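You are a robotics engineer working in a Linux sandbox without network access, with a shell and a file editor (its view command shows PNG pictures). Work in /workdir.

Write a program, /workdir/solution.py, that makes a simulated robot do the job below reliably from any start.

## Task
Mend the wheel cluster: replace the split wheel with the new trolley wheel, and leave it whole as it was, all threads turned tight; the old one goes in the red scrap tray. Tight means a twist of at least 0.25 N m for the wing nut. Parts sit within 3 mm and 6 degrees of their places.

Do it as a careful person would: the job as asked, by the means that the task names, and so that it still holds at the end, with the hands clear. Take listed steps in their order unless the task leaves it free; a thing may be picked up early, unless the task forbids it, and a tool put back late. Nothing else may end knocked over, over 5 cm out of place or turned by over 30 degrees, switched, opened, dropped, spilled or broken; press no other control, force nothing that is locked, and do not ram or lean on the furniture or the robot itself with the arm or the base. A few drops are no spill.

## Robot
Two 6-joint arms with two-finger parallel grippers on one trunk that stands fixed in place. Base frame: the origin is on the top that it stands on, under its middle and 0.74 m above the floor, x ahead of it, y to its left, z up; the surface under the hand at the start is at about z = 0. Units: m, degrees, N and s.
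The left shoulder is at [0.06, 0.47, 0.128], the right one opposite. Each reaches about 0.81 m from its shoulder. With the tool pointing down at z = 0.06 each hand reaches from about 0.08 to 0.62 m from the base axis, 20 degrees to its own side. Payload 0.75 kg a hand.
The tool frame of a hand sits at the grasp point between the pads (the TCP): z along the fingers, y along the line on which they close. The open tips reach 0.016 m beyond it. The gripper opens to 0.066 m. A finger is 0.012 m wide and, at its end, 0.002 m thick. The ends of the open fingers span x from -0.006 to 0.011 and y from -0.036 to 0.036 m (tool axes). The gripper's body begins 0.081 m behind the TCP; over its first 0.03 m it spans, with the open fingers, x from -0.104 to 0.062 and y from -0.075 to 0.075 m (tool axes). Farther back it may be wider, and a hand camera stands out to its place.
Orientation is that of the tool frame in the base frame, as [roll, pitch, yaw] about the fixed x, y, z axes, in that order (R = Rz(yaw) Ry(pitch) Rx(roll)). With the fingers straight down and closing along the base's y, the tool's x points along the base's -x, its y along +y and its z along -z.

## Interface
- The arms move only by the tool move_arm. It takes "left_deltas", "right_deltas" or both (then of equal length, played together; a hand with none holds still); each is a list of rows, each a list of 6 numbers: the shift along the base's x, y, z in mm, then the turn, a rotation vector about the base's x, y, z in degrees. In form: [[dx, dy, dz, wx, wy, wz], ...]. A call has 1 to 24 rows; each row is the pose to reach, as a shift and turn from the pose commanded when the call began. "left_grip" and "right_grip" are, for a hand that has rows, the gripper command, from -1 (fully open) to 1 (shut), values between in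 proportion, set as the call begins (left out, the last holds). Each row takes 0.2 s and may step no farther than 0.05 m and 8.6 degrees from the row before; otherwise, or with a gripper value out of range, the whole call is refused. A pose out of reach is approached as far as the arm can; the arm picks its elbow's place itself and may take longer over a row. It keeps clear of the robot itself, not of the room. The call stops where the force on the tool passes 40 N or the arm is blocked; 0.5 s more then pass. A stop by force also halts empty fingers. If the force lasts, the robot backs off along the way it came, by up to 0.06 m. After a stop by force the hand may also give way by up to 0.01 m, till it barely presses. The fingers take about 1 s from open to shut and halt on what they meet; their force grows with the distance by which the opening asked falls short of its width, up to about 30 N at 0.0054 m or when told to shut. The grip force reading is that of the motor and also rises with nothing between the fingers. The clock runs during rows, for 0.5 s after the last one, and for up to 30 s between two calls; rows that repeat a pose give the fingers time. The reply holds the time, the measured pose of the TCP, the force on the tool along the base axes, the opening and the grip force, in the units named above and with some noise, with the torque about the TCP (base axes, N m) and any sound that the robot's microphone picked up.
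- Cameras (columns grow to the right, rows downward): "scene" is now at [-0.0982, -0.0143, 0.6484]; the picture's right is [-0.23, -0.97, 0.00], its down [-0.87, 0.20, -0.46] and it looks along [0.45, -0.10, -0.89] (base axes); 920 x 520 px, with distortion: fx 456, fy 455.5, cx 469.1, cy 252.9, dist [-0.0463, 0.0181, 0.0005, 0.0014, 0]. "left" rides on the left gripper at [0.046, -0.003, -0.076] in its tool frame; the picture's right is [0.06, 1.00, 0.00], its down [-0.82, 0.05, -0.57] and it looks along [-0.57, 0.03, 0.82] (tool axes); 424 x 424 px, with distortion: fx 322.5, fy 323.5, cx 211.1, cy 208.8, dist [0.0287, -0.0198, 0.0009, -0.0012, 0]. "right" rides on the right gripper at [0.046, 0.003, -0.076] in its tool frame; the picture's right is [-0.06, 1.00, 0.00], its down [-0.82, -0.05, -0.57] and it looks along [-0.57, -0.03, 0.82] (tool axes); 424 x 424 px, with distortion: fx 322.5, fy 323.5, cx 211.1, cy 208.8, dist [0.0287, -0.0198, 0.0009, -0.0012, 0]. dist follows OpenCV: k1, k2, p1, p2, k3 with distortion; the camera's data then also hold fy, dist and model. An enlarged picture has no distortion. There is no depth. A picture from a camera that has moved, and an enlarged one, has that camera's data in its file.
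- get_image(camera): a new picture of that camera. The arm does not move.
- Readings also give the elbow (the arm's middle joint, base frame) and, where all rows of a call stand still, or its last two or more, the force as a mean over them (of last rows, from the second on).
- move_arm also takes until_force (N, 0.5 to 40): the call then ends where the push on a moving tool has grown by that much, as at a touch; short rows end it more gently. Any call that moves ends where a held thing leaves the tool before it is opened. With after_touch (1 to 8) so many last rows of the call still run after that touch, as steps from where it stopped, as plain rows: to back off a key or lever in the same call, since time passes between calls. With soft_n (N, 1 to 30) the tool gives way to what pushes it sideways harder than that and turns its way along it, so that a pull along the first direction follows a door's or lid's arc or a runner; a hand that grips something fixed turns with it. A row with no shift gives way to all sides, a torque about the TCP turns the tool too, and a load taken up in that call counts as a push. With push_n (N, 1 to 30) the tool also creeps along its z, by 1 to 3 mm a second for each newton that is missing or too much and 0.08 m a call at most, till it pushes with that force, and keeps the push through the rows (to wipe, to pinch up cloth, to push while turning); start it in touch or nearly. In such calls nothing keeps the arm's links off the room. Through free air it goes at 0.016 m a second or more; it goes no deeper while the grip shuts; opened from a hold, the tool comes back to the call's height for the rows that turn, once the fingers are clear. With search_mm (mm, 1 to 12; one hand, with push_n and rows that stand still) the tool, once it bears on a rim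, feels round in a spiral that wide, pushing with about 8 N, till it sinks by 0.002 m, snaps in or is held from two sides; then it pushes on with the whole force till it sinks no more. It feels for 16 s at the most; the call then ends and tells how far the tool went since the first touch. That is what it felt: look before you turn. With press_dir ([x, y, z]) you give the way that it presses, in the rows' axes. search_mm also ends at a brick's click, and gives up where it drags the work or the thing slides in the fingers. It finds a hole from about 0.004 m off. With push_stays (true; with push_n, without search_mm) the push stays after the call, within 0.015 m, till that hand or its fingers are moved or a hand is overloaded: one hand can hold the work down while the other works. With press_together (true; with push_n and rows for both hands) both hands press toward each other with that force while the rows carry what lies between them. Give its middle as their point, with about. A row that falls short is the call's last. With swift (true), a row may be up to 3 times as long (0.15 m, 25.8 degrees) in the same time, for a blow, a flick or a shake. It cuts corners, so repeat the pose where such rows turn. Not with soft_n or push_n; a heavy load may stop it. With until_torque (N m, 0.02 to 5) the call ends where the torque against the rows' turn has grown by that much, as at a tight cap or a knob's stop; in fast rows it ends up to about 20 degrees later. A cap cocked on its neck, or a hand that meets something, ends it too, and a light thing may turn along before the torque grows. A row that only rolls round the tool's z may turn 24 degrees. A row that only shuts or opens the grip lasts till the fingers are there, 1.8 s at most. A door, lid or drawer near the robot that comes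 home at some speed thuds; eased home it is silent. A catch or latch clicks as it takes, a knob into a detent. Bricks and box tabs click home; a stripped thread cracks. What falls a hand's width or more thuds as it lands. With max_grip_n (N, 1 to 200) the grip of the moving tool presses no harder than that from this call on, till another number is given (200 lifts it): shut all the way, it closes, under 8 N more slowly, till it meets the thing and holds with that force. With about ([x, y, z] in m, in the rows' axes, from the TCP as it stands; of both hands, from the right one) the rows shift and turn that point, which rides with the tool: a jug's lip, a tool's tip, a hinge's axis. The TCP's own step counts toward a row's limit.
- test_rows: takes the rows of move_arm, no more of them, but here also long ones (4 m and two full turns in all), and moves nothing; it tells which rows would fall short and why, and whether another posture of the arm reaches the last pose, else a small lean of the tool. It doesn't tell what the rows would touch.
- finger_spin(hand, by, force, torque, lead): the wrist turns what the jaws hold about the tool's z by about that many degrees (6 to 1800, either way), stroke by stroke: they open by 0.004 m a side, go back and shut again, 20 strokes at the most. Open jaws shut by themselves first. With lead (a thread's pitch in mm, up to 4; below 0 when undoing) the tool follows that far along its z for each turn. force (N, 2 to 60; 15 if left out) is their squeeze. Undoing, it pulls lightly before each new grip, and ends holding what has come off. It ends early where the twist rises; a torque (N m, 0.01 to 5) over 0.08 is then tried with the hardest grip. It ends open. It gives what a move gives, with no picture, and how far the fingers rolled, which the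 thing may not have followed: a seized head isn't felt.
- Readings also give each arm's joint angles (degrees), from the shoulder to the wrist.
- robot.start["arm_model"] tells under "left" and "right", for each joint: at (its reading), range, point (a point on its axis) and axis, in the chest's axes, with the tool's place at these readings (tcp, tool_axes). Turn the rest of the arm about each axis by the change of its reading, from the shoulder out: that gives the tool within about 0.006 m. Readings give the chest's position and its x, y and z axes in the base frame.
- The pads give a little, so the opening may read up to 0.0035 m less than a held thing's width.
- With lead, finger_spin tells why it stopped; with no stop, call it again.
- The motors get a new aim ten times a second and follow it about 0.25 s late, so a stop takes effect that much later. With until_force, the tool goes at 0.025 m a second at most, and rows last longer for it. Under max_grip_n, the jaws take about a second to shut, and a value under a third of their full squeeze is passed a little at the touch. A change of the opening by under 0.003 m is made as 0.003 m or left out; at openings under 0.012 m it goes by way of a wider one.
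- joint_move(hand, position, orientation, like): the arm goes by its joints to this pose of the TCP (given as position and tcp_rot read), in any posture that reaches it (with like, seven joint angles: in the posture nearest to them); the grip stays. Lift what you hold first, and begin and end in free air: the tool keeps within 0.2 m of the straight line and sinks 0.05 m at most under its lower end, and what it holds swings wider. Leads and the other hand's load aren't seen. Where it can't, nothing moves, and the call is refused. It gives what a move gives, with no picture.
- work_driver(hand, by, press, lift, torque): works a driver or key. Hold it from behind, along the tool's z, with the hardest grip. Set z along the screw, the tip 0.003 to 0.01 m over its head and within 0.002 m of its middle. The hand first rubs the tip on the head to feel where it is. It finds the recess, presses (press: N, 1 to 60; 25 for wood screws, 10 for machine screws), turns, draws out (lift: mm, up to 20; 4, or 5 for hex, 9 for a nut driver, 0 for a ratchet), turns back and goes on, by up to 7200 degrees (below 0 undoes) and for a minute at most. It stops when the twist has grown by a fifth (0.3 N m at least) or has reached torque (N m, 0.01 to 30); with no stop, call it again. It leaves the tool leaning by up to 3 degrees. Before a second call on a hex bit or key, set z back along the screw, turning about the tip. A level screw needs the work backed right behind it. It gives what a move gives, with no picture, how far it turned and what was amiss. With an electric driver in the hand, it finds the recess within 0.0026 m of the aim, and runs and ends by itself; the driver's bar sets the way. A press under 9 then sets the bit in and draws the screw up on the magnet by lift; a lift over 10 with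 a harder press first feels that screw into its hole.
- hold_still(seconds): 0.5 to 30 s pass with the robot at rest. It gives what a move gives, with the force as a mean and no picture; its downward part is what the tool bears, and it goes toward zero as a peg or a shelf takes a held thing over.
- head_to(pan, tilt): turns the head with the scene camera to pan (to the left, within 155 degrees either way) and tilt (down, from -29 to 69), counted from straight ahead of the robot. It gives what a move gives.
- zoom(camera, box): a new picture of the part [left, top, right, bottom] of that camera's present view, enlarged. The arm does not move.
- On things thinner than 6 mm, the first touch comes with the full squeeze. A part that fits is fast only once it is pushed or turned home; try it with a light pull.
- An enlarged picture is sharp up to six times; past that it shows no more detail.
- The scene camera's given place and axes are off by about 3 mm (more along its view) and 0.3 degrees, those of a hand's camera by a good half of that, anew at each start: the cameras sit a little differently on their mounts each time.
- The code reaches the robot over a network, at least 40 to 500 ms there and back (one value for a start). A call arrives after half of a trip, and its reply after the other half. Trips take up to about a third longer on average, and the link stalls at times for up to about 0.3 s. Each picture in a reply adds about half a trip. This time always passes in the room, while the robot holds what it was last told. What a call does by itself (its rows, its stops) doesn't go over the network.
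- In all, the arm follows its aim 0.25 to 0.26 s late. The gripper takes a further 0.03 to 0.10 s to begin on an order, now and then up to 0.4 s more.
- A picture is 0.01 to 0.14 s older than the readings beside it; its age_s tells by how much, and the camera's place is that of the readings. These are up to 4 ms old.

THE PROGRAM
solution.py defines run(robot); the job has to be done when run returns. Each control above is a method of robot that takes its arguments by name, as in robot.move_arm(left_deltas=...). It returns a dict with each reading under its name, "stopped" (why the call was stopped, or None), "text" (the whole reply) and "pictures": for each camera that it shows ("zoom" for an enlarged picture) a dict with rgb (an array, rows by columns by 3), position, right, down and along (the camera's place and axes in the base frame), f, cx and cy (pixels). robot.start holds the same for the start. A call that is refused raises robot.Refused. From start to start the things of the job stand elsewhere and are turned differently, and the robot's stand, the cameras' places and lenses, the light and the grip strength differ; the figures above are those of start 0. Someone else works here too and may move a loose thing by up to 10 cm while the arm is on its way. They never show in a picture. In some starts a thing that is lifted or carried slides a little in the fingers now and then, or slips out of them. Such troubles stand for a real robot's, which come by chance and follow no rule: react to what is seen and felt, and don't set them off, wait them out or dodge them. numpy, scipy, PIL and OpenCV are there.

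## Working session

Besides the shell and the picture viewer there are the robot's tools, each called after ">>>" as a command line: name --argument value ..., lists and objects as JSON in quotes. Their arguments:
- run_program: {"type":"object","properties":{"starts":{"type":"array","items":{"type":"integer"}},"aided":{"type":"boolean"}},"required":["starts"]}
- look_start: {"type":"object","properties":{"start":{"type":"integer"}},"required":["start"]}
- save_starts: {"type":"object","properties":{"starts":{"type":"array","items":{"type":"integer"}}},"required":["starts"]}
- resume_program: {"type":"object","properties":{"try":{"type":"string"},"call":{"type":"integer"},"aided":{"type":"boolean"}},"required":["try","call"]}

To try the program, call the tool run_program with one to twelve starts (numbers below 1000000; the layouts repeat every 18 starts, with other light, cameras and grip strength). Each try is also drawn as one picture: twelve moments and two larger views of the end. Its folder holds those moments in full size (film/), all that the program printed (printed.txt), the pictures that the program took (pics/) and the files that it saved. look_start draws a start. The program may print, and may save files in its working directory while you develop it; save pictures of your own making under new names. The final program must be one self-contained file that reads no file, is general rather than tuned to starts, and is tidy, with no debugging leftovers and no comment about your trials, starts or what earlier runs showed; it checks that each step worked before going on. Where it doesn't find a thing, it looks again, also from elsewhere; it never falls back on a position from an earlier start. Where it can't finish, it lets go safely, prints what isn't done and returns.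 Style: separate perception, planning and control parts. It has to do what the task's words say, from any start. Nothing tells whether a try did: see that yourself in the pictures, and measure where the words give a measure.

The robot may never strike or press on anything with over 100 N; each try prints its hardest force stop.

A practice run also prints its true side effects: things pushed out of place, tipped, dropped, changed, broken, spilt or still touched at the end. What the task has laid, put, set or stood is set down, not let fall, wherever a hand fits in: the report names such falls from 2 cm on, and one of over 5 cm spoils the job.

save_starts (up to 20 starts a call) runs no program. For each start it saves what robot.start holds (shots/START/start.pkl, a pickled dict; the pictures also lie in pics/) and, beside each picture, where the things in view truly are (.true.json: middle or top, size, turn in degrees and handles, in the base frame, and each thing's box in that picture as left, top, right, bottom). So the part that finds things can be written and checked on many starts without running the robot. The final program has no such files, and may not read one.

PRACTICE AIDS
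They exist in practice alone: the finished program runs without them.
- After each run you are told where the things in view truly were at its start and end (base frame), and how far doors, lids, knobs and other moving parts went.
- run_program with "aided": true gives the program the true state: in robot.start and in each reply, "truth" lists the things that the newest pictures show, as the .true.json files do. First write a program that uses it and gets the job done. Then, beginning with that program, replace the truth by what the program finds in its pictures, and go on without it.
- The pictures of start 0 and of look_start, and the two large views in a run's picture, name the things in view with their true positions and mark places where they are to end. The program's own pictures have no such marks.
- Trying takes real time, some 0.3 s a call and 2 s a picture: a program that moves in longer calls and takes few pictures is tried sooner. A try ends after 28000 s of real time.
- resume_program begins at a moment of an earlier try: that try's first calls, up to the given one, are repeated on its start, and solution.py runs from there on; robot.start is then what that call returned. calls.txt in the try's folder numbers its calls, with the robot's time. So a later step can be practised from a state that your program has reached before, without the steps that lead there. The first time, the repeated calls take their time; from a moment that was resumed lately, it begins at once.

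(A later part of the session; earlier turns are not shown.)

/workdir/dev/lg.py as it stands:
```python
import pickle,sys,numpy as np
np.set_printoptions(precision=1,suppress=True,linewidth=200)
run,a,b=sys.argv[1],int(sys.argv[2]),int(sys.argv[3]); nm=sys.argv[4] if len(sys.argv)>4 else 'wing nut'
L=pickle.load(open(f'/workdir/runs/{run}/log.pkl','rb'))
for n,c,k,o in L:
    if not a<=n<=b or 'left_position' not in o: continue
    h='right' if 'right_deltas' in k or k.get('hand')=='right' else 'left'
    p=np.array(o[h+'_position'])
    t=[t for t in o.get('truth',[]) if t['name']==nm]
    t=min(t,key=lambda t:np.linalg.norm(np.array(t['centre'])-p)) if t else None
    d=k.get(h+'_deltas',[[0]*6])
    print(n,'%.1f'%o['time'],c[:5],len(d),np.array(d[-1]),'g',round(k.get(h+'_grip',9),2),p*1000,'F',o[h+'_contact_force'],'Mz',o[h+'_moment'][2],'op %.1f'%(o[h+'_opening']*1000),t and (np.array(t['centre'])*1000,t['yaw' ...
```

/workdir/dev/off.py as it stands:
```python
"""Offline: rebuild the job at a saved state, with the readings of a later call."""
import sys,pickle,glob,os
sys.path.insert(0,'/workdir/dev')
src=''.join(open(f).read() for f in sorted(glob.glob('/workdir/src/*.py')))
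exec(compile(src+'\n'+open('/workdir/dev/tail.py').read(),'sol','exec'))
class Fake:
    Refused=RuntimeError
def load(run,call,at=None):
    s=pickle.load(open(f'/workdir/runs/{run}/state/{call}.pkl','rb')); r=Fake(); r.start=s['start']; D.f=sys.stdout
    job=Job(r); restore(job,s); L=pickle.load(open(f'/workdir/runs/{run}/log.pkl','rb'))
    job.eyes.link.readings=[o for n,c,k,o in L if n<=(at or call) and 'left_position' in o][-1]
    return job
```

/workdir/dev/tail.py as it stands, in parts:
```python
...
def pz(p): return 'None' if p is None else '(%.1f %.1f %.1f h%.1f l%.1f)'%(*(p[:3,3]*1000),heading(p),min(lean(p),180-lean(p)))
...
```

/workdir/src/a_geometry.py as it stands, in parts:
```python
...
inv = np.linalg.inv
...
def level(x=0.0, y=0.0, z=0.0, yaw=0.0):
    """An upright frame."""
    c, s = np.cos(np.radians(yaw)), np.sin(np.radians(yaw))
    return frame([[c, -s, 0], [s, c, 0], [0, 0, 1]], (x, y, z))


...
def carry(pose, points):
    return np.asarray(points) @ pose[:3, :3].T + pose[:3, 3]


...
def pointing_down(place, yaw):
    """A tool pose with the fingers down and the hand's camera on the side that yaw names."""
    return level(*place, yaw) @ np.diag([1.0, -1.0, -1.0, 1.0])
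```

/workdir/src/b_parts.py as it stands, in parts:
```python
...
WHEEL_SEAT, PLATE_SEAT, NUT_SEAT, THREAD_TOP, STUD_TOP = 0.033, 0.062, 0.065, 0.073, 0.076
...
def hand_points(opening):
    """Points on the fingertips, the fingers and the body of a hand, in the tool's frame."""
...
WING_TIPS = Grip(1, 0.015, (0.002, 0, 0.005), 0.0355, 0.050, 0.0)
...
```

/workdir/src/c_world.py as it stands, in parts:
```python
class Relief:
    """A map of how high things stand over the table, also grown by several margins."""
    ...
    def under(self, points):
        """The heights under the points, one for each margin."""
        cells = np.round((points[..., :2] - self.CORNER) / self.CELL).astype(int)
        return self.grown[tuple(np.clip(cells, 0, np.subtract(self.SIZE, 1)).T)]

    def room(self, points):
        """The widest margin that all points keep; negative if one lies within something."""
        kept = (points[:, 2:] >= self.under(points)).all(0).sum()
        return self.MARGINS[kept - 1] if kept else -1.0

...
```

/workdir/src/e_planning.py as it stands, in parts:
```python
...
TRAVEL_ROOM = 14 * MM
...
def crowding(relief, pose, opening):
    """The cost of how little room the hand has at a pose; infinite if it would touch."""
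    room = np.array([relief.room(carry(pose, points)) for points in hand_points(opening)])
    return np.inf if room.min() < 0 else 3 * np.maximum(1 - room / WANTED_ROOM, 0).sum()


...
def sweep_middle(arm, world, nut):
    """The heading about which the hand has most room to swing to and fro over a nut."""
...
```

```bash
cd /workdir; grep -v -E "shut  ->|  turn left| turn right|locate|cluster [01]" runs/014_start2/dbg.txt | cut -c1-190 | awk '/== take off the star/{f=1} f' | head -110
```

```text
 256  549.1  == take off the star plate
 256  549.1  pick left star plate
 257  554.0   travel left (245.5 65.3 85.0 h-120.0 l0.0) 0.0 -> (244.8 66.9 110.2 h-120.1 l0.4)
 258  554.0   track left star plate -> (244.0 62.7 62.5 h0.0 l0.0)truth-est [ 0.1  0.  -0. ] yaw -90.0 tilt 0
 259  556.1   settle (245.5 65.3 110.5 h-120.0 l0.0) 0.0 -> [-0.2  0.8  0.1]
 265  565.4   settle (245.5 65.3 85.5 h-120.0 l0.0) -> [ 0.2 -0.2  0.6]
 268  570.6   slide (245.3 65.4 103.5 h-119.8 l0.1) -> True [ 1.3 -1.7  1.8] F [-2.3  4.4 -4.7]
 269  570.6  track_held left -> hold (2.5 0.3 22.9 h-119.7 l0.7) (242.8 66.2 78.8 h0.1 l0.6)truth-est [-0.7 -1.4  0.7] yaw -90.0 tilt 0
 269  570.6  put left (350.0 330.0 0.0 h0.0 l0.0)
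 271  592.4   travel left (349.8 332.8 22.8 h-74.5 l0.7) -> (347.8 332.9 63.0 h-74.4 l1.2)
 272  592.4   track_held left -> hold (2.7 0.2 22.7 h-119.8 l0.5) (348.0 330.0 40.4 h45.4 l1.3)truth-est [ 1.4 -2.7 -0.1] yaw -45.0 tilt 1
 276  600.9   slide (349.4 332.8 21.6 h-74.4 l0.5) -> True [-0.8 -0.  -0.8] F [ 1.3 -0.6  4.3]
 278  604.3   travel left (350.2 333.0 22.5 h-74.4 l0.5) 0.0 -> (350.6 332.5 62.2 h-74.4 l0.8)
 279  604.3   track left star plate -> (351.1 329.6 0.6 h45.4 l0.0)truth-est [ 1.5 -2.2 -0.1] yaw -45.0 tilt 0
 279  604.3  == put the split wheel in the scrap tray
 280  612.5  travel left (270.0 460.0 290.0 h180.0 l0.0) -> (268.5 461.0 290.0 h-179.8 l0.1)
 282  620.4  travel right (173.9 37.4 155.0 h165.0 l0.0) -> (173.1 36.0 165.5 h165.0 l1.2)
 284  625.9  travel right (227.7 1.8 155.0 h-105.0 l0.0) -> (229.4 1.8 154.3 h-104.8 l0.1)
 286  631.2  travel right (282.9 -0.1 155.0 h-15.0 l0.0) -> (282.9 0.5 157.4 h-15.3 l0.3)
 287  631.2  pick right split wheel
 288  635.9   travel right (181.0 62.7 55.0 h-0.3 l0.0) 0.1 -> (180.9 62.5 108.1 h-0.1 l0.0)
 289  635.9   track right split wheel -> (183.8 62.8 33.2 h-179.9 l0.0)truth-est [ 0.2 -0.1 -0.2] yaw -90.0 tilt 0
 290  638.8   settle (180.8 62.8 80.2 h-0.1 l0.0) 0.0 -> [-0.2  0.4  1.1]
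 292  642.2   settle (180.8 62.8 55.2 h-0.1 l0.0) -> [ 0.  -0.2  0.1]
 300  658.1   slide (180.8 63.0 102.6 h-0.2 l0.2) -> True [-0.2  0.3  2.6] F [-0.3 -0.2 -2.2]
 301  658.1  track_held right -> hold (2.9 -0.2 21.9 h-179.5 l0.8) (183.9 62.8 78.2 h179.2 l0.7)truth-est [ 0.  -0.  -0.2] yaw -90.0 tilt 0
 301  658.1  put right (258.3 -277.6 4.0 h46.5 l0.0)
 302  664.7   travel right (255.6 -276.0 25.8 h-30.2 l0.8) -> (256.3 -276.1 65.2 h-30.3 l0.9)
 303  664.7   track_held right -> hold (2.9 -0.2 21.7 h-179.7 l1.0) (258.9 -277.7 43.5 h149.4 l0.4)truth-est [ 2.   0.4 -1.5] yaw -120.0 tilt 1
 306  671.5   slide (255.6 -276.0 24.7 h-30.3 l1.0) -> False [ 0.2  0.  -2. ] F [ 0.7 -1.5 14. ]
 308  675.0   travel right (255.7 -275.0 26.5 h-30.3 l0.9) 0.1 -> (254.6 -275.9 61.9 h-30.4 l0.8)
 309  675.0   track right split wheel -> (258.2 -277.4 5.1 h149.6 l0.0)truth-est [ 1.8  0.1 -1.1] yaw -120.0 tilt 0
 309  675.0  find scrap tray
 311  682.1   travel right (270.0 -460.0 290.0 h180.0 l0.0) -> (272.3 -459.7 287.2 h179.9 l0.9)
 313  683.2   -> (245.7 -264.6 0.0 h49.0 l0.0)truth-est [ 13.3 -10.7   0. ] yaw 47.0 tilt 0
 313  683.2  == fit the new wheel
 313  683.2  pick left new wheel
 315  695.2   travel left (102.4 -45.7 21.4 h135.2 l10.0) 0.1 -> (102.2 -45.5 64.2 h135.0 l9.6)
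 316  695.2   track left new wheel -> (99.6 -41.7 1.5 h36.3 l0.0)truth-est [-0.6 -0.6 -1.5] yaw -9.0 tilt 0
 319  700.4   settle (102.7 -44.7 47.9 h135.0 l10.0) 0.0 -> [-0.3  0.2  0.8]
 325  709.6   settle (102.7 -44.7 22.9 h135.0 l10.0) -> [ 0.3  0.8 -0.6]
 327  713.6   slide (102.1 -45.6 35.5 h135.0 l9.9) -> True [-0.3  0.5  1.2] F [ 0.3 -0.7 -2.1]
 328  713.6  track_held left -> hold (1.1 0.2 22.6 h98.2 l10.2) (99.1 -42.5 12.2 h36.6 l0.6)truth-est [-0.1  0.1 -1.2] yaw -9.0 tilt 0
 328  713.6  put left (184.0 62.7 33.0 h180.0 l0.0)
 329  718.0   travel left (188.2 59.9 55.1 h149.9 l10.2) -> (188.4 59.5 112.4 h149.6 l10.2)
 330  718.0   track_held left -> hold (1.1 0.2 22.6 h98.4 l10.2) (183.8 61.3 90.1 h50.7 l0.2)truth-est [ 0.2  0.4 -0.1] yaw 6.0 tilt 0
 331  720.2   settle (188.2 59.8 102.1 h149.3 l10.2) 0.0 -> [-0.3  0.6  0.4]
 332  720.2   track_held left -> hold (1.0 0.2 22.6 h98.6 l10.3) (184.4 62.2 79.6 h50.5 l0.0)truth-est [-0.4 -0.5 -0.6] yaw 6.0 tilt 0
 334  723.9   settle (188.2 59.8 102.1 h149.3 l10.3) 0.0 -> [-0.1  0.2  0.3]
 339  733.5   slide (188.2 59.8 55.1 h149.3 l10.3) -> True [ 0.5 -0.3 -0.4] F [ 1.  -2.4  1.4]
 341  737.2   travel left (188.0 60.3 55.4 h149.4 l10.2) 0.1 -> (187.0 60.6 108.1 h149.4 l10.0)
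 342  737.2   track left new wheel -> (184.3 62.1 33.1 h49.3 l0.0)truth-est [-0.3  0.6 -0.1] yaw 6.0 tilt 0
 342  737.2  == put the star plate back
 342  737.2  pick left star plate
 344  746.1   travel left (350.3 332.5 23.6 h-74.6 l0.0) 0.0 -> (350.5 331.7 58.4 h-74.8 l0.3)
 345  746.1   track left star plate -> (352.6 328.5 2.2 h45.0 l0.0)truth-est [ 0.  -1.2 -1.7] yaw -45.0 tilt 0
 348  751.3   settle (351.9 331.4 50.2 h-75.0 l0.0) 0.0 -> [-0.4 -0.5  0.8]
 349  753.5   settle (351.9 331.4 25.2 h-75.0 l0.0) -> [ 0.2  0.1 -0.4]
 351  756.9   slide (351.8 331.2 37.7 h-74.8 l0.0) -> True [0.3 0.2 0.4] F [-1.5  0.5 -3.2]
 352  756.9  track_held left -> hold (1.9 0.2 24.4 h-119.9 l1.2) (351.8 329.1 12.9 h45.1 l1.1)truth-est [ 0.7 -2.6 -1.4] yaw -45.0 tilt 0
 352  756.9  put left (244.0 62.7 62.0 h-0.0 l0.0)
 354  764.9   travel left (245.3 64.7 86.4 h-119.9 l1.2) -> (245.1 65.3 115.2 h-120.0 l1.1)
 355  764.9   track_held left -> hold (2.4 0.3 23.9 h-119.8 l0.9) (243.5 63.1 91.5 h-0.1 l0.4)truth-est [-0.4  0.5  0.1] yaw -90.0 tilt 1
 356  766.8   settle (245.7 64.9 103.9 h-119.8 l0.9) 0.0 -> [ 0.4 -0.2 -0.7]
 357  766.8   track_held left -> hold (2.3 0.3 24.0 h-119.8 l1.0) (243.5 62.6 80.6 h-0.0 l0.4)truth-est [-0.5 -0.  -0.1] yaw -90.0 tilt 1
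 358  768.6   settle (245.6 64.9 103.9 h-119.8 l1.0) 0.0 -> [ 0.1  0.3 -0.1]
 360  772.4   slide (245.6 64.9 85.9 h-119.8 l1.0) -> True [ 0.  -1.1 -0. ] F [-0.5 -0.1  1.3]
 362  775.9   travel left (245.6 66.0 85.9 h-119.8 l0.9) 0.0 -> (245.4 65.5 112.9 h-119.8 l0.9)
 363  775.9   track left star plate -> (244.0 63.3 62.6 h-0.2 l0.0)truth-est [ 0.   0.4 -0.1] yaw -90.0 tilt 0
 363  775.9  == tighten wing nut 1
 363  775.9  pick left wing nut 1
 364  782.5   travel left (101.9 139.7 19.6 h-179.2 l0.0) 0.1 -> (103.3 138.7 61.8 h-179.4 l0.2)
 365  782.5   track left wing nut 1 -> (100.2 139.7 -0.2 h0.8 l0.0)truth-est [-0.2 -1.   0.2] yaw -89.0 tilt 0
 367  786.5   settle (102.2 139.8 44.8 h-179.2 l0.0) 0.0 -> [0.5 0.1 0.1]
 370  791.5   settle (102.2 139.8 19.8 h-179.2 l0.0) -> [ 0.2  0.3 -0.5]
 372  794.8   slide (101.8 139.5 32.3 h-179.1 l0.2) -> True [ 0.6 -1.1  0.7] F [ 0.5 -1.3 -2. ]
 373  794.8  track_held left -> hold (1.8 0.3 19.1 h179.8 l1.1) (99.3 140.9 12.5 h1.2 l1.2)truth-est [-0.5 -1.2  0.5] yaw -89.0 tilt 0
 373  794.8  put left (184.0 62.7 73.0 h180.0 l0.0)
 374  799.0   travel left (185.5 62.9 92.2 h-164.0 l1.1) -> (184.7 64.3 109.3 h-164.1 l1.1)
 375  799.0   track_held left -> hold (2.1 0.3 18.8 h-179.8 l1.3) (183.6 63.8 90.6 h15.8 l0.6)truth-est [-0.7 -0.2  0.4] yaw -74.0 tilt 1
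 378  804.0   settle (185.7 62.8 98.8 h-164.0 l1.3) 0.0 -> [0.4 0.3 0.8]
 379  804.0   track_held left -> hold (2.2 0.2 18.6 h-179.8 l1.3) (183.8 62.2 78.6 h16.1 l0.3)truth-est [-0.8  0.6  0.4] yaw -74.0 tilt 2
 381  807.4   settle (185.8 62.9 98.6 h-163.8 l1.3) 0.0 -> [-0.  -0.1  0.5]
 382  809.2   slide (185.8 62.9 91.6 h-163.8 l1.3) -> True [-0.7  0.1  1.7] F [ 1.4 -5.2 -1.6]
 384  812.5   travel left (186.0 62.9 89.8 h-163.6 l1.2) 0.1 -> (185.4 63.6 122.5 h-163.5 l1.1)
 385  812.5   track left wing nut 1 -> (184.2 62.7 72.4 h16.2 l0.0)truth-est [-0.2  0.   0.6] yaw -74.0 tilt 0
 385  812.5  == tighten wing nut 1
 385  812.5  screw_down wing nut 1
 386  815.4   travel left (184.2 62.7 92.4 h-163.8 l0.0) 0.1 -> (184.9 63.2 123.4 h-163.7 l0.2)
 387  815.4   track left wing nut 1 -> (184.2 62.6 72.6 h16.1 l0.0)truth-est [-0.1  0.1  0.4] yaw -74.0 tilt 0
 390  820.3   settle (184.2 62.6 117.6 h-163.9 l0.0) 0.0 -> [ 0.2 -0.1 -0.1]
 395  828.1   settle (184.2 62.6 92.6 h-163.9 l0.0) -> [0.3 0.  0.4]
 414  867.1   travel left (183.0 62.9 88.0 h14.1 l0.3) 0.1 -> (182.1 63.6 120.0 h14.1 l0.3)
 414  867.1  == tighten wing nut 1
 414  867.1  screw_down wing nut 1
 416  874.8   travel left (184.2 62.6 89.4 h-164.5 l0.0) 0.1 -> (184.8 62.0 120.3 h-164.2 l0.0)
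 417  874.8   track left wing nut 1 -> (184.1 62.6 69.6 h-166.1 l0.0)truth-est [-0.1  0.1 -0.6] yaw 104.0 tilt 0
 419  878.3   settle (184.1 62.6 114.6 h-166.1 l0.0) 0.0 -> [ 0.3 -0.1 -0.2]
 423  884.7   settle (184.1 62.6 89.6 h-166.1 l0.0) -> [ 0.4 -0.1  0.5]
 439  919.5   travel left (185.1 62.8 86.0 h14.1 l0.3) 0.1 -> (184.9 62.1 116.2 h14.1 l0.5)
 439  919.5  == tighten wing nut 1
 439  919.5  screw_down wing nut 1
 441  927.1   travel left (184.1 62.6 86.5 h-164.6 l0.0) 0.1 -> (185.0 63.2 118.2 h-164.8 l0.1)
 442  927.1   track left wing nut 1 -> (184.3 62.6 66.5 h13.5 l0.0)truth-est [-0.2  0.1 -0.5] yaw -77.0 tilt 0
 443  929.3   settle (184.3 62.6 111.5 h-166.5 l0.0) 0.0 -> [-0.1  0.6 -0.7]
 447  935.9   settle (184.3 62.6 86.5 h-166.5 l0.0) -> [ 0.2 -0.4  0.3]
 455  952.0   STOP move_arm stopped in row 4 (left hand): the torque grew by the amount asked; the commanded pose is now the measured one 
 464  959.7   back_off  -> (183.4 65.2 101.7 h147.0 l1.7)
 465  961.8   travel left (183.7 63.2 83.7 h147.1 l0.3) 0.1 -> (183.6 62.0 115.4 h147.1 l0.2)
 466  961.8   track left wing nut 1 -> (184.3 62.7 65.1 h-25.0 l0.0)truth-est [-0.3 -0.  -0.1] yaw -115.0 tilt 0
```

View /workdir/runs/014_start2/film.png

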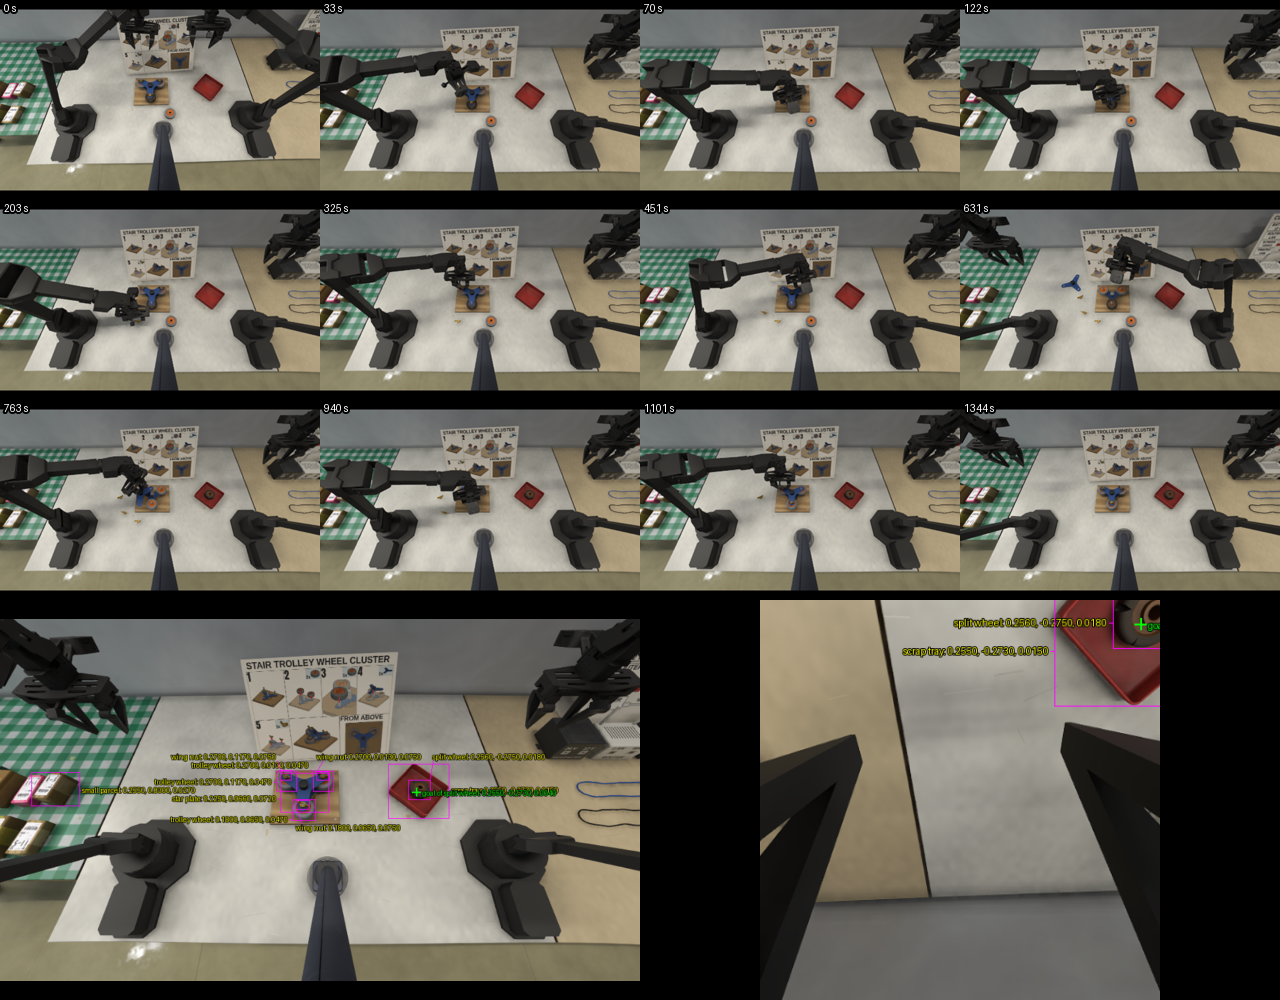

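```bash
cd /workdir; grep -A9 "STOP move_arm" runs/014_start2/dbg.txt | cut -c1-170 | grep -v -E "cluster|locate"; tail -1 runs/014_start2/dbg.txt; echo; awk '/== take off wing nut 3/{c++} c>=4' runs/014_start0/dbg.txt | head -12 | cut -c1-200; echo;  grep -B8 -m1 "!!" runs/014_start15/dbg.txt | cut -c1-200; cat runs/014_start11/dbg.txt
```

```text
 455  952.0   STOP move_arm stopped in row 4 (left hand): the torque grew by the amount asked; the commanded pose is now the measured one 
 455  952.0   turn left wing nut 1 -84.8 -> True j6 58.6 M -0.30 open 34.8 z 83.9 F [-0.1 -3.7  0.5] truth-est [-0.2  0.1 -0.1] yaw -106.0 tilt 0
 456  952.8   turn left wing nut 1 54.6 -> False j6 56.8 M 0.32 open 34.7 z 83.9 F [-1.9  4.7  0. ] truth-est [-0.2  0.1 -0.1] yaw -108.0 tilt 0
 457  953.5   turn left wing nut 1 52.8 -> False j6 54.9 M 0.39 open 34.7 z 83.9 F [-1.9  3.4  0.3] truth-est [-0.2  0.1 -0.1] yaw -110.0 tilt 0
 458  954.3   turn left wing nut 1 50.9 -> False j6 53.3 M 0.44 open 34.7 z 83.8 F [-1.2 -2.9  3.5] truth-est [-0.2  0.1 -0.1] yaw -112.0 tilt 0
 459  955.1   turn left wing nut 1 49.3 -> False j6 52.3 M 0.47 open 34.7 z 83.8 F [-1.5  1.5  0.4] truth-est [-0.2  0.1 -0.1] yaw -113.0 tilt 0
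 460  955.9   turn left wing nut 1 48.3 -> False j6 50.8 M 0.38 open 34.7 z 83.8 F [-0.1 -3.7  3.4] truth-est [-0.2  0.1 -0.1] yaw -114.0 tilt 0
 461  956.7   turn left wing nut 1 46.8 -> False j6 49.8 M 0.50 open 34.7 z 83.8 F [-0.7  1.5  0.3] truth-est [-0.2  0.1 -0.1] yaw -115.0 tilt 0
 464  959.7   back_off  -> (183.4 65.2 101.7 h147.0 l1.7)
 465  961.8   travel left (183.7 63.2 83.7 h147.1 l0.3) 0.1 -> (183.6 62.0 115.4 h147.1 l0.2)
--
 562 1145.8   STOP move_arm stopped in row 4 (left hand): the torque grew by the amount asked; the commanded pose is now the measured one 
 562 1145.8   turn left wing nut 2 -114.5 -> True j6 21.9 M -0.33 open 34.7 z 83.6 F [ 2.3 -2.   2.5] truth-est [-0.2 -0.1  0.6] yaw -131.0 tilt 0
 563 1146.6   turn left wing nut 2 17.9 -> False j6 21.3 M 0.49 open 34.7 z 83.6 F [-2.1  0.   1.3] truth-est [-0.2 -0.1  0.6] yaw -132.0 tilt 0
 564 1147.4   turn left wing nut 2 17.3 -> False j6 20.7 M 0.49 open 34.7 z 83.6 F [ 0.2 -2.3  2.8] truth-est [-0.2 -0.1  0.6] yaw -132.0 tilt 0
 565 1148.2   turn left wing nut 2 16.7 -> False j6 20.3 M 0.51 open 34.7 z 83.6 F [ 1.4 -3.7  2.7] truth-est [-0.2 -0.1  0.6] yaw -133.0 tilt 0
 568 1151.2   back_off  -> (274.1 116.2 101.3 h132.5 l1.4)
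 569 1153.3   travel left (274.6 115.1 83.7 h132.6 l0.2) 0.1 -> (275.5 115.5 112.0 h132.7 l0.2)
 570 1153.3   track left wing nut 2 -> (274.3 114.4 63.9 h-42.8 l0.0)truth-est [-0.2  0.3  1.1] yaw -133.0 tilt 0
--
 661 1330.2   STOP move_arm stopped in row 4 (left hand): the torque grew by the amount asked; the commanded pose is now the measured one 
 661 1330.2   turn left wing nut 3 -93.5 -> True j6 48.4 M -0.37 open 34.8 z 83.7 F [ 1.2 -2.6  1.6] truth-est [-0.1 -0.   0.5] yaw 65.0 tilt 0
 662 1331.0   turn left wing nut 3 44.4 -> False j6 47.9 M 0.51 open 34.8 z 83.8 F [-1.5  2.1 -0.2] truth-est [-0.1 -0.   0.5] yaw 65.0 tilt 0
 665 1333.9   back_off  -> (274.5 12.0 101.5 h154.4 l1.4)
 666 1336.0   travel left (274.5 11.4 83.8 h154.6 l0.2) 0.1 -> (274.8 11.3 112.1 h154.4 l0.2)
 667 1336.0   track left wing nut 3 -> (274.1 10.6 64.9 h154.3 l0.0)truth-est [-0.1  0.1  0.1] yaw 64.0 tilt 0
 669 1344.0  travel left (270.0 460.0 290.0 h180.0 l0.0) -> (269.0 460.0 288.8 h-179.9 l0.2)
 669 1344.0  END real 1586 cpu 119
 669 1344.0  END real 1586 cpu 119

 240  530.0  == take off wing nut 3
 241  530.0  cluster 0.97 280 [-0.3  0.6  0.3] [0.07, 0.02, -0.11]
 241  530.0  locate 0.97 64 (274.1 20.4 86.5 h-149.1 l3.2)
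 241  530.0  track_held left -> hold (-0.6 -0.3 17.0 h-0.3 l2.9) (274.1 20.4 86.5 h-149.1 l3.2)truth-est [-0.2  0.2  1.5] yaw 121.0 tilt 3
 241  530.0  put left (260.0 230.0 0.0 h0.0 l0.0)
 241  530.0   !! put left (260.0 230.0 0.0 h0.0 l0.0) Trouble the hand finds no way to set it down
 241  530.0  == take off wing nut 3
 242  530.0  cluster 0.97 293 [-0.   0.1 -0. ] [0.0, -0.01, 0.0]
 242  530.0  locate 0.97 64 (274.1 20.3 86.7 h-149.0 l3.3)
 242  530.0  track_held left -> hold (-0.5 -0.3 16.9 h-0.3 l3.0) (274.1 20.3 86.7 h-149.0 l3.3)truth-est [-0.2  0.2  1.4] yaw 121.0 tilt 3
 242  530.0  put left (260.0 230.0 0.0 h0.0 l0.0)
 242  530.0   !! put left (260.0 230.0 0.0 h0.0 l0.0) Trouble the hand finds no way to set it down

 185  448.7   shut  -> 34.8
 186  451.3   turn right wing nut 3 39.4 -> False j6 39.5 M -0.01 open 34.8 z 83.9 F [-2.2  2.   0.3] truth-est [-0.3  0.1  1.4] yaw 30.0 tilt 0
 188  456.1   shut  -> 34.8
 189  458.7   turn right wing nut 3 39.4 -> False j6 39.4 M -0.05 open 34.8 z 84.8 F [-0.4  1.5 -0.1] truth-est [-0.3  0.1  1.8] yaw -150.0 tilt 0
 191  463.7   shut  -> 34.8
 192  466.2   turn right wing nut 3 39.4 -> False j6 39.8 M -0.05 open 34.8 z 85.5 F [-1.   0.  -1.9] truth-est [-0.3  0.1  1.1] yaw 30.0 tilt 0
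 194  471.0   shut  -> 35.0
 195  473.6   turn right wing nut 3 39.4 -> False j6 39.6 M -0.02 open 34.8 z 86.2 F [-1.9 -0.2  0.1] truth-est [-0.3  0.1  1.5] yaw -150.0 tilt 0
 196  474.8   !! travel right (128.1 -8.2 86.3 h-59.1 l0.2) 0.1 NoWay there is no clear way for the hand
   0    0.0  == find the parts
   1    0.9  END real 1 cpu 1
```

```bash
cd /workdir; cat > dev/t12.py <<'E'
exec(open('/workdir/dev/off.py').read())
job=load('014_start15',196); arm=job.hands.out; print(pz(arm.tool),arm.joints)
relief=job.world.relief()
for nm,pts in zip(('tips','fing','body'),hand_points(.05)):
    s=carry(arm.tool,pts); print(nm,[ (relief.under(s)[:,m]-Relief.MARGINS[m]+TRAVEL_ROOM-s[:,2]).max().round(3) for m in (5,3,1,0)])
nut=job.nuts[2]; rel=job.world.relief(nut)
place = [*nut.pose[:2, 3], NUT_SEAT + WING_TIPS.height + WING_TIPS.pad[2]]
print([(int(y),round(crowding(rel, pointing_down(place, y), WING_TIPS.opening),1)) for y in np.arange(0,360,15)], sweep_middle(arm,job.world,nut))
a=np.clip(relief.heights*1500,0,255).astype(np.uint8)[::-1,::-1]
job=load('014_start0',240); arm=job.hands.out; relief=job.world.relief(job.nuts[2])
b=np.clip(relief.heights*1500,0,255).astype(np.uint8)[::-1,::-1]
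cv2.imwrite('view/relief.png',np.hstack([a,b]))
th,hold,grip,_=job.hands.held; print(pz(hold))
pose=level(.26,.23,0,0)@inv(hold); print([relief.room(carry(pose,p)) for p in hand_points(grip.opening)],carry(pose,hand_points(grip.opening)[0])[:,2].min())
E
python3 dev/t12.py; grep -E "track left wing|track_held|turn left wing nut 3|slide" runs/014_start0/dbg.txt | sed -n '10,40p' | cut -c1-170; python3 - <<'E'
import pickle
for n,c,k,o in pickle.load(open('/workdir/runs/014_start11/log.pkl','rb')): print(k,o['text'][:700])
E
```

```text
(128.1 -8.2 86.3 h-59.1 l0.2) [-81.   23.5  84.2  -2.4  71.4  40.2]
tips [np.float64(0.031), np.float64(0.031), np.float64(0.004), np.float64(0.004)]
fing [np.float64(0.019), np.float64(0.019), np.float64(-0.008), np.float64(-0.008)]
body [np.float64(0.847), np.float64(0.847), np.float64(0.847), np.float64(0.847)]
[(0, inf), (15, inf), (30, inf), (45, inf), (60, np.float64(2.1)), (75, np.float64(0.0)), (90, np.float64(0.0)), (105, np.float64(0.9)), (120, inf), (135, np.float64(3.0)), (150, np.float64(0.0)), (165, np.float64(0.0)), (180, np.float64(0.0)), (195, np.float64(0.0)), (210, np.float64(0.9)), (225, inf), (240, np.float64(2.6)), (255, np.float64(0.0)), (270, np.float64(0.0)), (285, np.float64(0.9)), (300, inf), (315, inf), (330, inf), (345, inf)] 210
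(1.0 -0.0 20.6 h0.4 l0.3)
[np.float64(0.004), np.float64(0.01), np.float64(0.014)] 0.0040580349655947
  97  210.6   track left wing nut 1 -> (100.3 139.7 -0.3 h0.3 l0.0)truth-est [1.  0.  0.3] yaw -90.0 tilt 0
  99  214.9   track left wing nut 2 -> (272.5 123.8 64.3 h0.1 l0.0)truth-est [-0.1 -0.2  0.7] yaw -90.0 tilt 0
 122  264.0   track left wing nut 2 -> (272.2 123.4 66.3 h30.8 l0.0)truth-est [0.1 0.1 1.7] yaw -59.0 tilt 0
 144  313.2   track left wing nut 2 -> (272.2 123.5 69.4 h-149.5 l0.0)truth-est [0.1 0.1 1.6] yaw 121.0 tilt 0
 159  346.6   slide (271.0 123.8 103.0 h-149.5 l0.1) -> True [ 0.1 -0.1  1.9] F [ 1.7 -1.1  0. ]
 160  346.6  track_held left -> hold (-0.4 -0.0 19.0 h-0.2 l1.5) (272.2 124.1 82.5 h-149.1 l1.5)truth-est [-0.  -0.7  0.5] yaw 121.0 tilt 1
 162  363.7   track_held left -> hold (-0.5 -0.0 19.1 h-0.3 l1.5) (319.7 239.2 42.9 h-134.2 l0.1)truth-est [ 0.8 -0.7  1.1] yaw 136.0 tilt 1
 166  372.6   slide (319.5 239.1 18.1 h-134.5 l1.5) -> True [0.5 0.2 0.3] F [ 3.5 -4.1  7.9]
 169  376.5   track left wing nut 2 -> (319.7 239.9 -1.2 h-133.9 l0.0)truth-est [ 0.8 -0.3  1.2] yaw 136.0 tilt 0
 171  381.6   track left wing nut 3 -> (272.4 19.4 64.4 h-0.0 l0.0)truth-est [-0.1  0.2  0.6] yaw -90.0 tilt 0
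 180  395.5   turn left wing nut 3 92.9 -> False j6 93.3 M 0.00 open 35.0 z 83.8 F [ 4.6 -7.5  1.4] truth-est [-0.1  0.2  0.5] yaw -60.0 tilt 0
 183  403.1   turn left wing nut 3 92.9 -> False j6 92.9 M -0.07 open 35.0 z 84.3 F [ 0.9  1.  -0.1] truth-est [-0.1  0.2  0.8] yaw 120.0 tilt 0
 186  410.1   turn left wing nut 3 92.9 -> False j6 93.0 M -0.02 open 35.0 z 85.2 F [ 1.2 -2.6 -1.3] truth-est [-0.1  0.2  0.2] yaw -60.0 tilt 0
 189  417.6   turn left wing nut 3 92.9 -> False j6 93.0 M -0.03 open 35.0 z 85.5 F [ 1.7 -2.8  1.4] truth-est [-0.1  0.2  0.6] yaw 120.0 tilt 0
 192  425.2   turn left wing nut 3 92.9 -> False j6 93.3 M -0.03 open 35.0 z 86.2 F [ 2.  -1.  -0.3] truth-est [-0.1  0.2  1. ] yaw -59.0 tilt 0
 197  436.4   track left wing nut 3 -> (272.2 19.5 66.5 h31.2 l0.0)truth-est [0.1 0.  1.5] yaw -59.0 tilt 0
 207  453.1   turn left wing nut 3 92.9 -> False j6 93.2 M -0.05 open 35.0 z 86.9 F [ 0.5 -1.8  2.5] truth-est [0.1 0.  0.8] yaw 120.0 tilt 0
 210  460.7   turn left wing nut 3 92.9 -> False j6 93.3 M -0.08 open 34.8 z 87.2 F [-3.9  7.8 -0.4] truth-est [0.1 0.  1.2] yaw -60.0 tilt 0
 213  468.4   turn left wing nut 3 92.9 -> False j6 93.1 M -0.03 open 34.8 z 87.8 F [ 1.1 -2.8  0.7] truth-est [0.1 0.  1.6] yaw 120.0 tilt 0
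 216  476.0   turn left wing nut 3 92.9 -> False j6 93.1 M -0.05 open 34.7 z 88.1 F [-5.7 12.4 -2.3] truth-est [0.1 0.  1. ] yaw -60.0 tilt 0
 219  484.0   turn left wing nut 3 92.9 -> False j6 93.2 M -0.03 open 34.6 z 88.8 F [-3.1  6.5  0.1] truth-est [0.1 0.  1.3] yaw 121.0 tilt 0
 224  495.6   track left wing nut 3 -> (272.1 19.4 69.4 h-148.8 l0.0)truth-est [0.2 0.1 1.6] yaw 121.0 tilt 0
 230  506.4   turn left wing nut 3 93.0 -> False j6 93.0 M -0.07 open 34.9 z 89.9 F [ 0.5  0.  -0.3] truth-est [0.2 0.1 0.9] yaw -60.0 tilt 0
 233  513.3   turn left wing nut 3 93.0 -> False j6 93.3 M -0.04 open 35.0 z 90.7 F [ 2.6 -2.5  0.6] truth-est [0.2 0.1 1.3] yaw 121.0 tilt 0
 236  520.6   turn left wing nut 3 93.0 -> False j6 93.2 M 0.00 open 34.9 z 91.3 F [-0.5  1.7  0.1] truth-est [0.2 0.1 1.7] yaw -59.0 tilt 0
 239  528.0   turn left wing nut 3 93.0 -> False j6 93.5 M 0.02 open 34.1 z 92.5 F [-1.2  2.7 -1.2] truth-est [1.2 0.1 4.1] yaw 121.0 tilt 3
 240  530.0   slide (272.8 20.0 104.5 h-149.5 l0.3) -> True [-0.1 -0.6  0.8] F [ 1.  -3.4 -0.8]
 241  530.0  track_held left -> hold (-0.6 -0.3 17.0 h-0.3 l2.9) (274.1 20.4 86.5 h-149.1 l3.2)truth-est [-0.2  0.2  1.5] yaw 121.0 tilt 3
 242  530.0  track_held left -> hold (-0.5 -0.3 16.9 h-0.3 l3.0) (274.1 20.3 86.7 h-149.0 l3.3)truth-est [-0.2  0.2  1.4] yaw 121.0 tilt 3
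 243  530.0  track_held left -> hold (-0.5 -0.3 16.8 h-0.3 l2.9) (274.0 20.3 86.8 h-149.0 l3.2)truth-est [-0.1  0.3  1.2] yaw 121.0 tilt 3
 244  530.0  track_held left -> hold (-0.5 -0.3 16.8 h-0.3 l2.9) (274.0 20.3 86.9 h-149.0 l3.2)truth-est [-0.1  0.3  1.2] yaw 121.0 tilt 3
{'hand': 'left', 'position': [0.28867693673584416, 0.012846887085191366, 0.2584993517747046], 'orientation': [-178.8863577518262, 0.6104823074776788, 179.90493815221578], 'like': [63.4, 44.2, 0.0, 18.2, 0.0, 118.4, 63.3]} time: 0.9
left_position: [0.2904, 0.0089, 0.2383]
left_tcp_rot: [179.0, -0.4, 179.9]
left_contact_force: [2.9, -6.4, 1.0]
left_moment: [0.08, 0.05, -0.03]
left_opening: 0.0659
left_gripper_force: 0.2
left_joint angles: [63.4, 44.4, 0.0, 18.4, 0.0, 118.3, 63.3]
left_elbow: [0.1729, 0.2441, 0.3011]
right_position: [0.3747, -0.352, 0.2841]
right_tcp_rot: [-179.7, -0.3, 179.7]
right_contact_force: [2.9, 0.0, 3.3]
right_moment: [0.0, 0.24, 0.06]
right_opening: 0.0659
right_gripper_force: 0.0
right_joint angles: [20.7, -3.3, 0.0, 83.2, -0.2, 100.6, 20.8]
right_elbow: [0.0999, -0.455, 0.4311]
chest position: [0.0, 0.0001, 0.1279]
chest axes: [[1.0, 0.0, 0.0], [0.0, 1.0, 0.0], [0.0, 0.0, 1.0]]
head 
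```

View /workdir/view/relief.png

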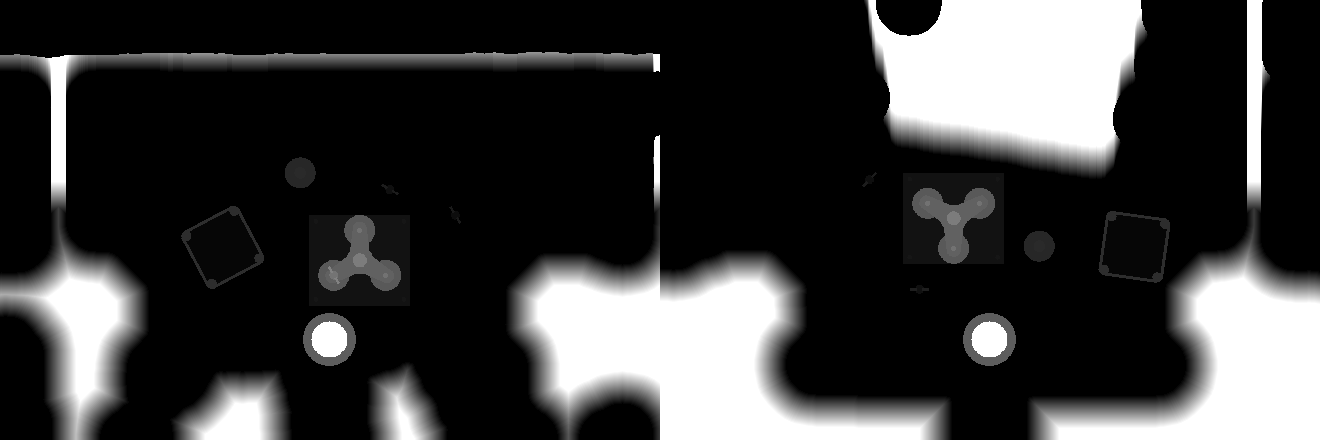

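```bash
cd /workdir; python3 dev/lg.py 014_start2 302 308 "split wheel"; python3 dev/lg.py 014_start2 302 308 "scrap tray" | awk '{print $1,$(NF-5),$(NF-4),$(NF-3),$(NF-2)}'; ls runs/014_start2/ov | grep -E "^03(0|1)"; ls runs/014_start15/film; python3 - <<'E'
import cv2,glob,numpy as np
f=sorted(glob.glob('/workdir/runs/014_start15/film/*'))
ims=[cv2.imread(x) for x in f]; print([i.shape for i in ims][:3])
o=cv2.imread(glob.glob('/workdir/runs/014_start2/ov/0313*')[0])
a=[cv2.resize(ims[i][int(ims[i].shape[0]*.15):int(ims[i].shape[0]*.85),int(ims[i].shape[1]*.3):int(ims[i].shape[1]*.75)],(560,490),interpolation=cv2.INTER_CUBIC) for i in (3,6,9,10,11)]
a=[np.clip(255*(x/255.)**.6,0,255).astype(np.uint8) for x in a]
a.append(cv2.resize(o[150:360,560:800],(560,490)))
cv2.imwrite('/workdir/view/m.png',np.vstack([np.hstack(a[:3]),np.hstack(a[3:])]))
E
```

```text
302 664.7 move_ 23 [  76.9 -337.9  -53.    -2.3    0.4  -30.1] g 9 [ 255.  -274.7   63.1] F [-0.2, -0.9, -1.1] Mz 0.02 op 58.9 (array([ 257., -275.,   56.]), -120.0, 1) 
304 667.3 move_ 7 [ -0.2  -0.3 -11.1  -0.1  -0.2  -0. ] g 9 [ 252.7 -276.    49.2] F [0.6, 0.8, -2.7] Mz 0.0 op 58.9 (array([ 255., -276.,   43.]), -120.0, 1) 
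305 669.3 move_ 7 [  0.1   0.1 -13.9   0.   -0.    0. ] g 9 [ 253.3 -275.5   36.2] F [0.5, 1.6, -0.4] Mz -0.06 op 58.9 (array([ 255., -276.,   30.]), -120.0, 1) 
306 671.5 move_ 8 [ -0.5  -0.5 -17.8  -0.2   0.2  -0. ] g 9 [ 253.9 -274.6   24.5] F [0.7, -1.5, 14.0] Mz -0.02 op 58.9 (array([ 256., -275.,   18.]), -120.0, 0) 
307 672.5 move_ 1 [ 0.  0.  0. -0.  0.  0.] g -1.0 [ 254.3 -273.6   24.3] F [0.8, 1.1, 4.6] Mz 0.07 op 66.0 (array([ 256., -275.,   18.]), -120.0, 0) 
308 675.0 move_ 9 [ 0.6  1.3 40.1  0.3 -0.3 -0. ] g -1.0 [ 253.3 -274.5   59.8] F [-2.9, -1.0, -1.4] Mz -0.01 op 66.0 (array([ 256., -275.,   18.]), -120.0, 0) 
302 (array([ 253., -275., 15.]),
304 (array([ 253., -275., 15.]),
305 (array([ 253., -275., 15.]),
306 (array([ 255., -273., 15.]),
307 (array([ 255., -273., 15.]),
308 (array([ 255., -273., 15.]),
0301_clu.jpg
0301_loc35.jpg
0303_loc36.jpg
0309_loc37.jpg
0313_loc38.jpg
0316_loc39.jpg
00_0s.png
01_18s.png
02_39s.png
03_63s.png
04_94s.png
05_122s.png
06_145s.png
07_184s.png
08_243s.png
09_306s.png
10_383s.png
11_475s.png
[(400, 640, 3), (400, 640, 3), (400, 640, 3)]
```

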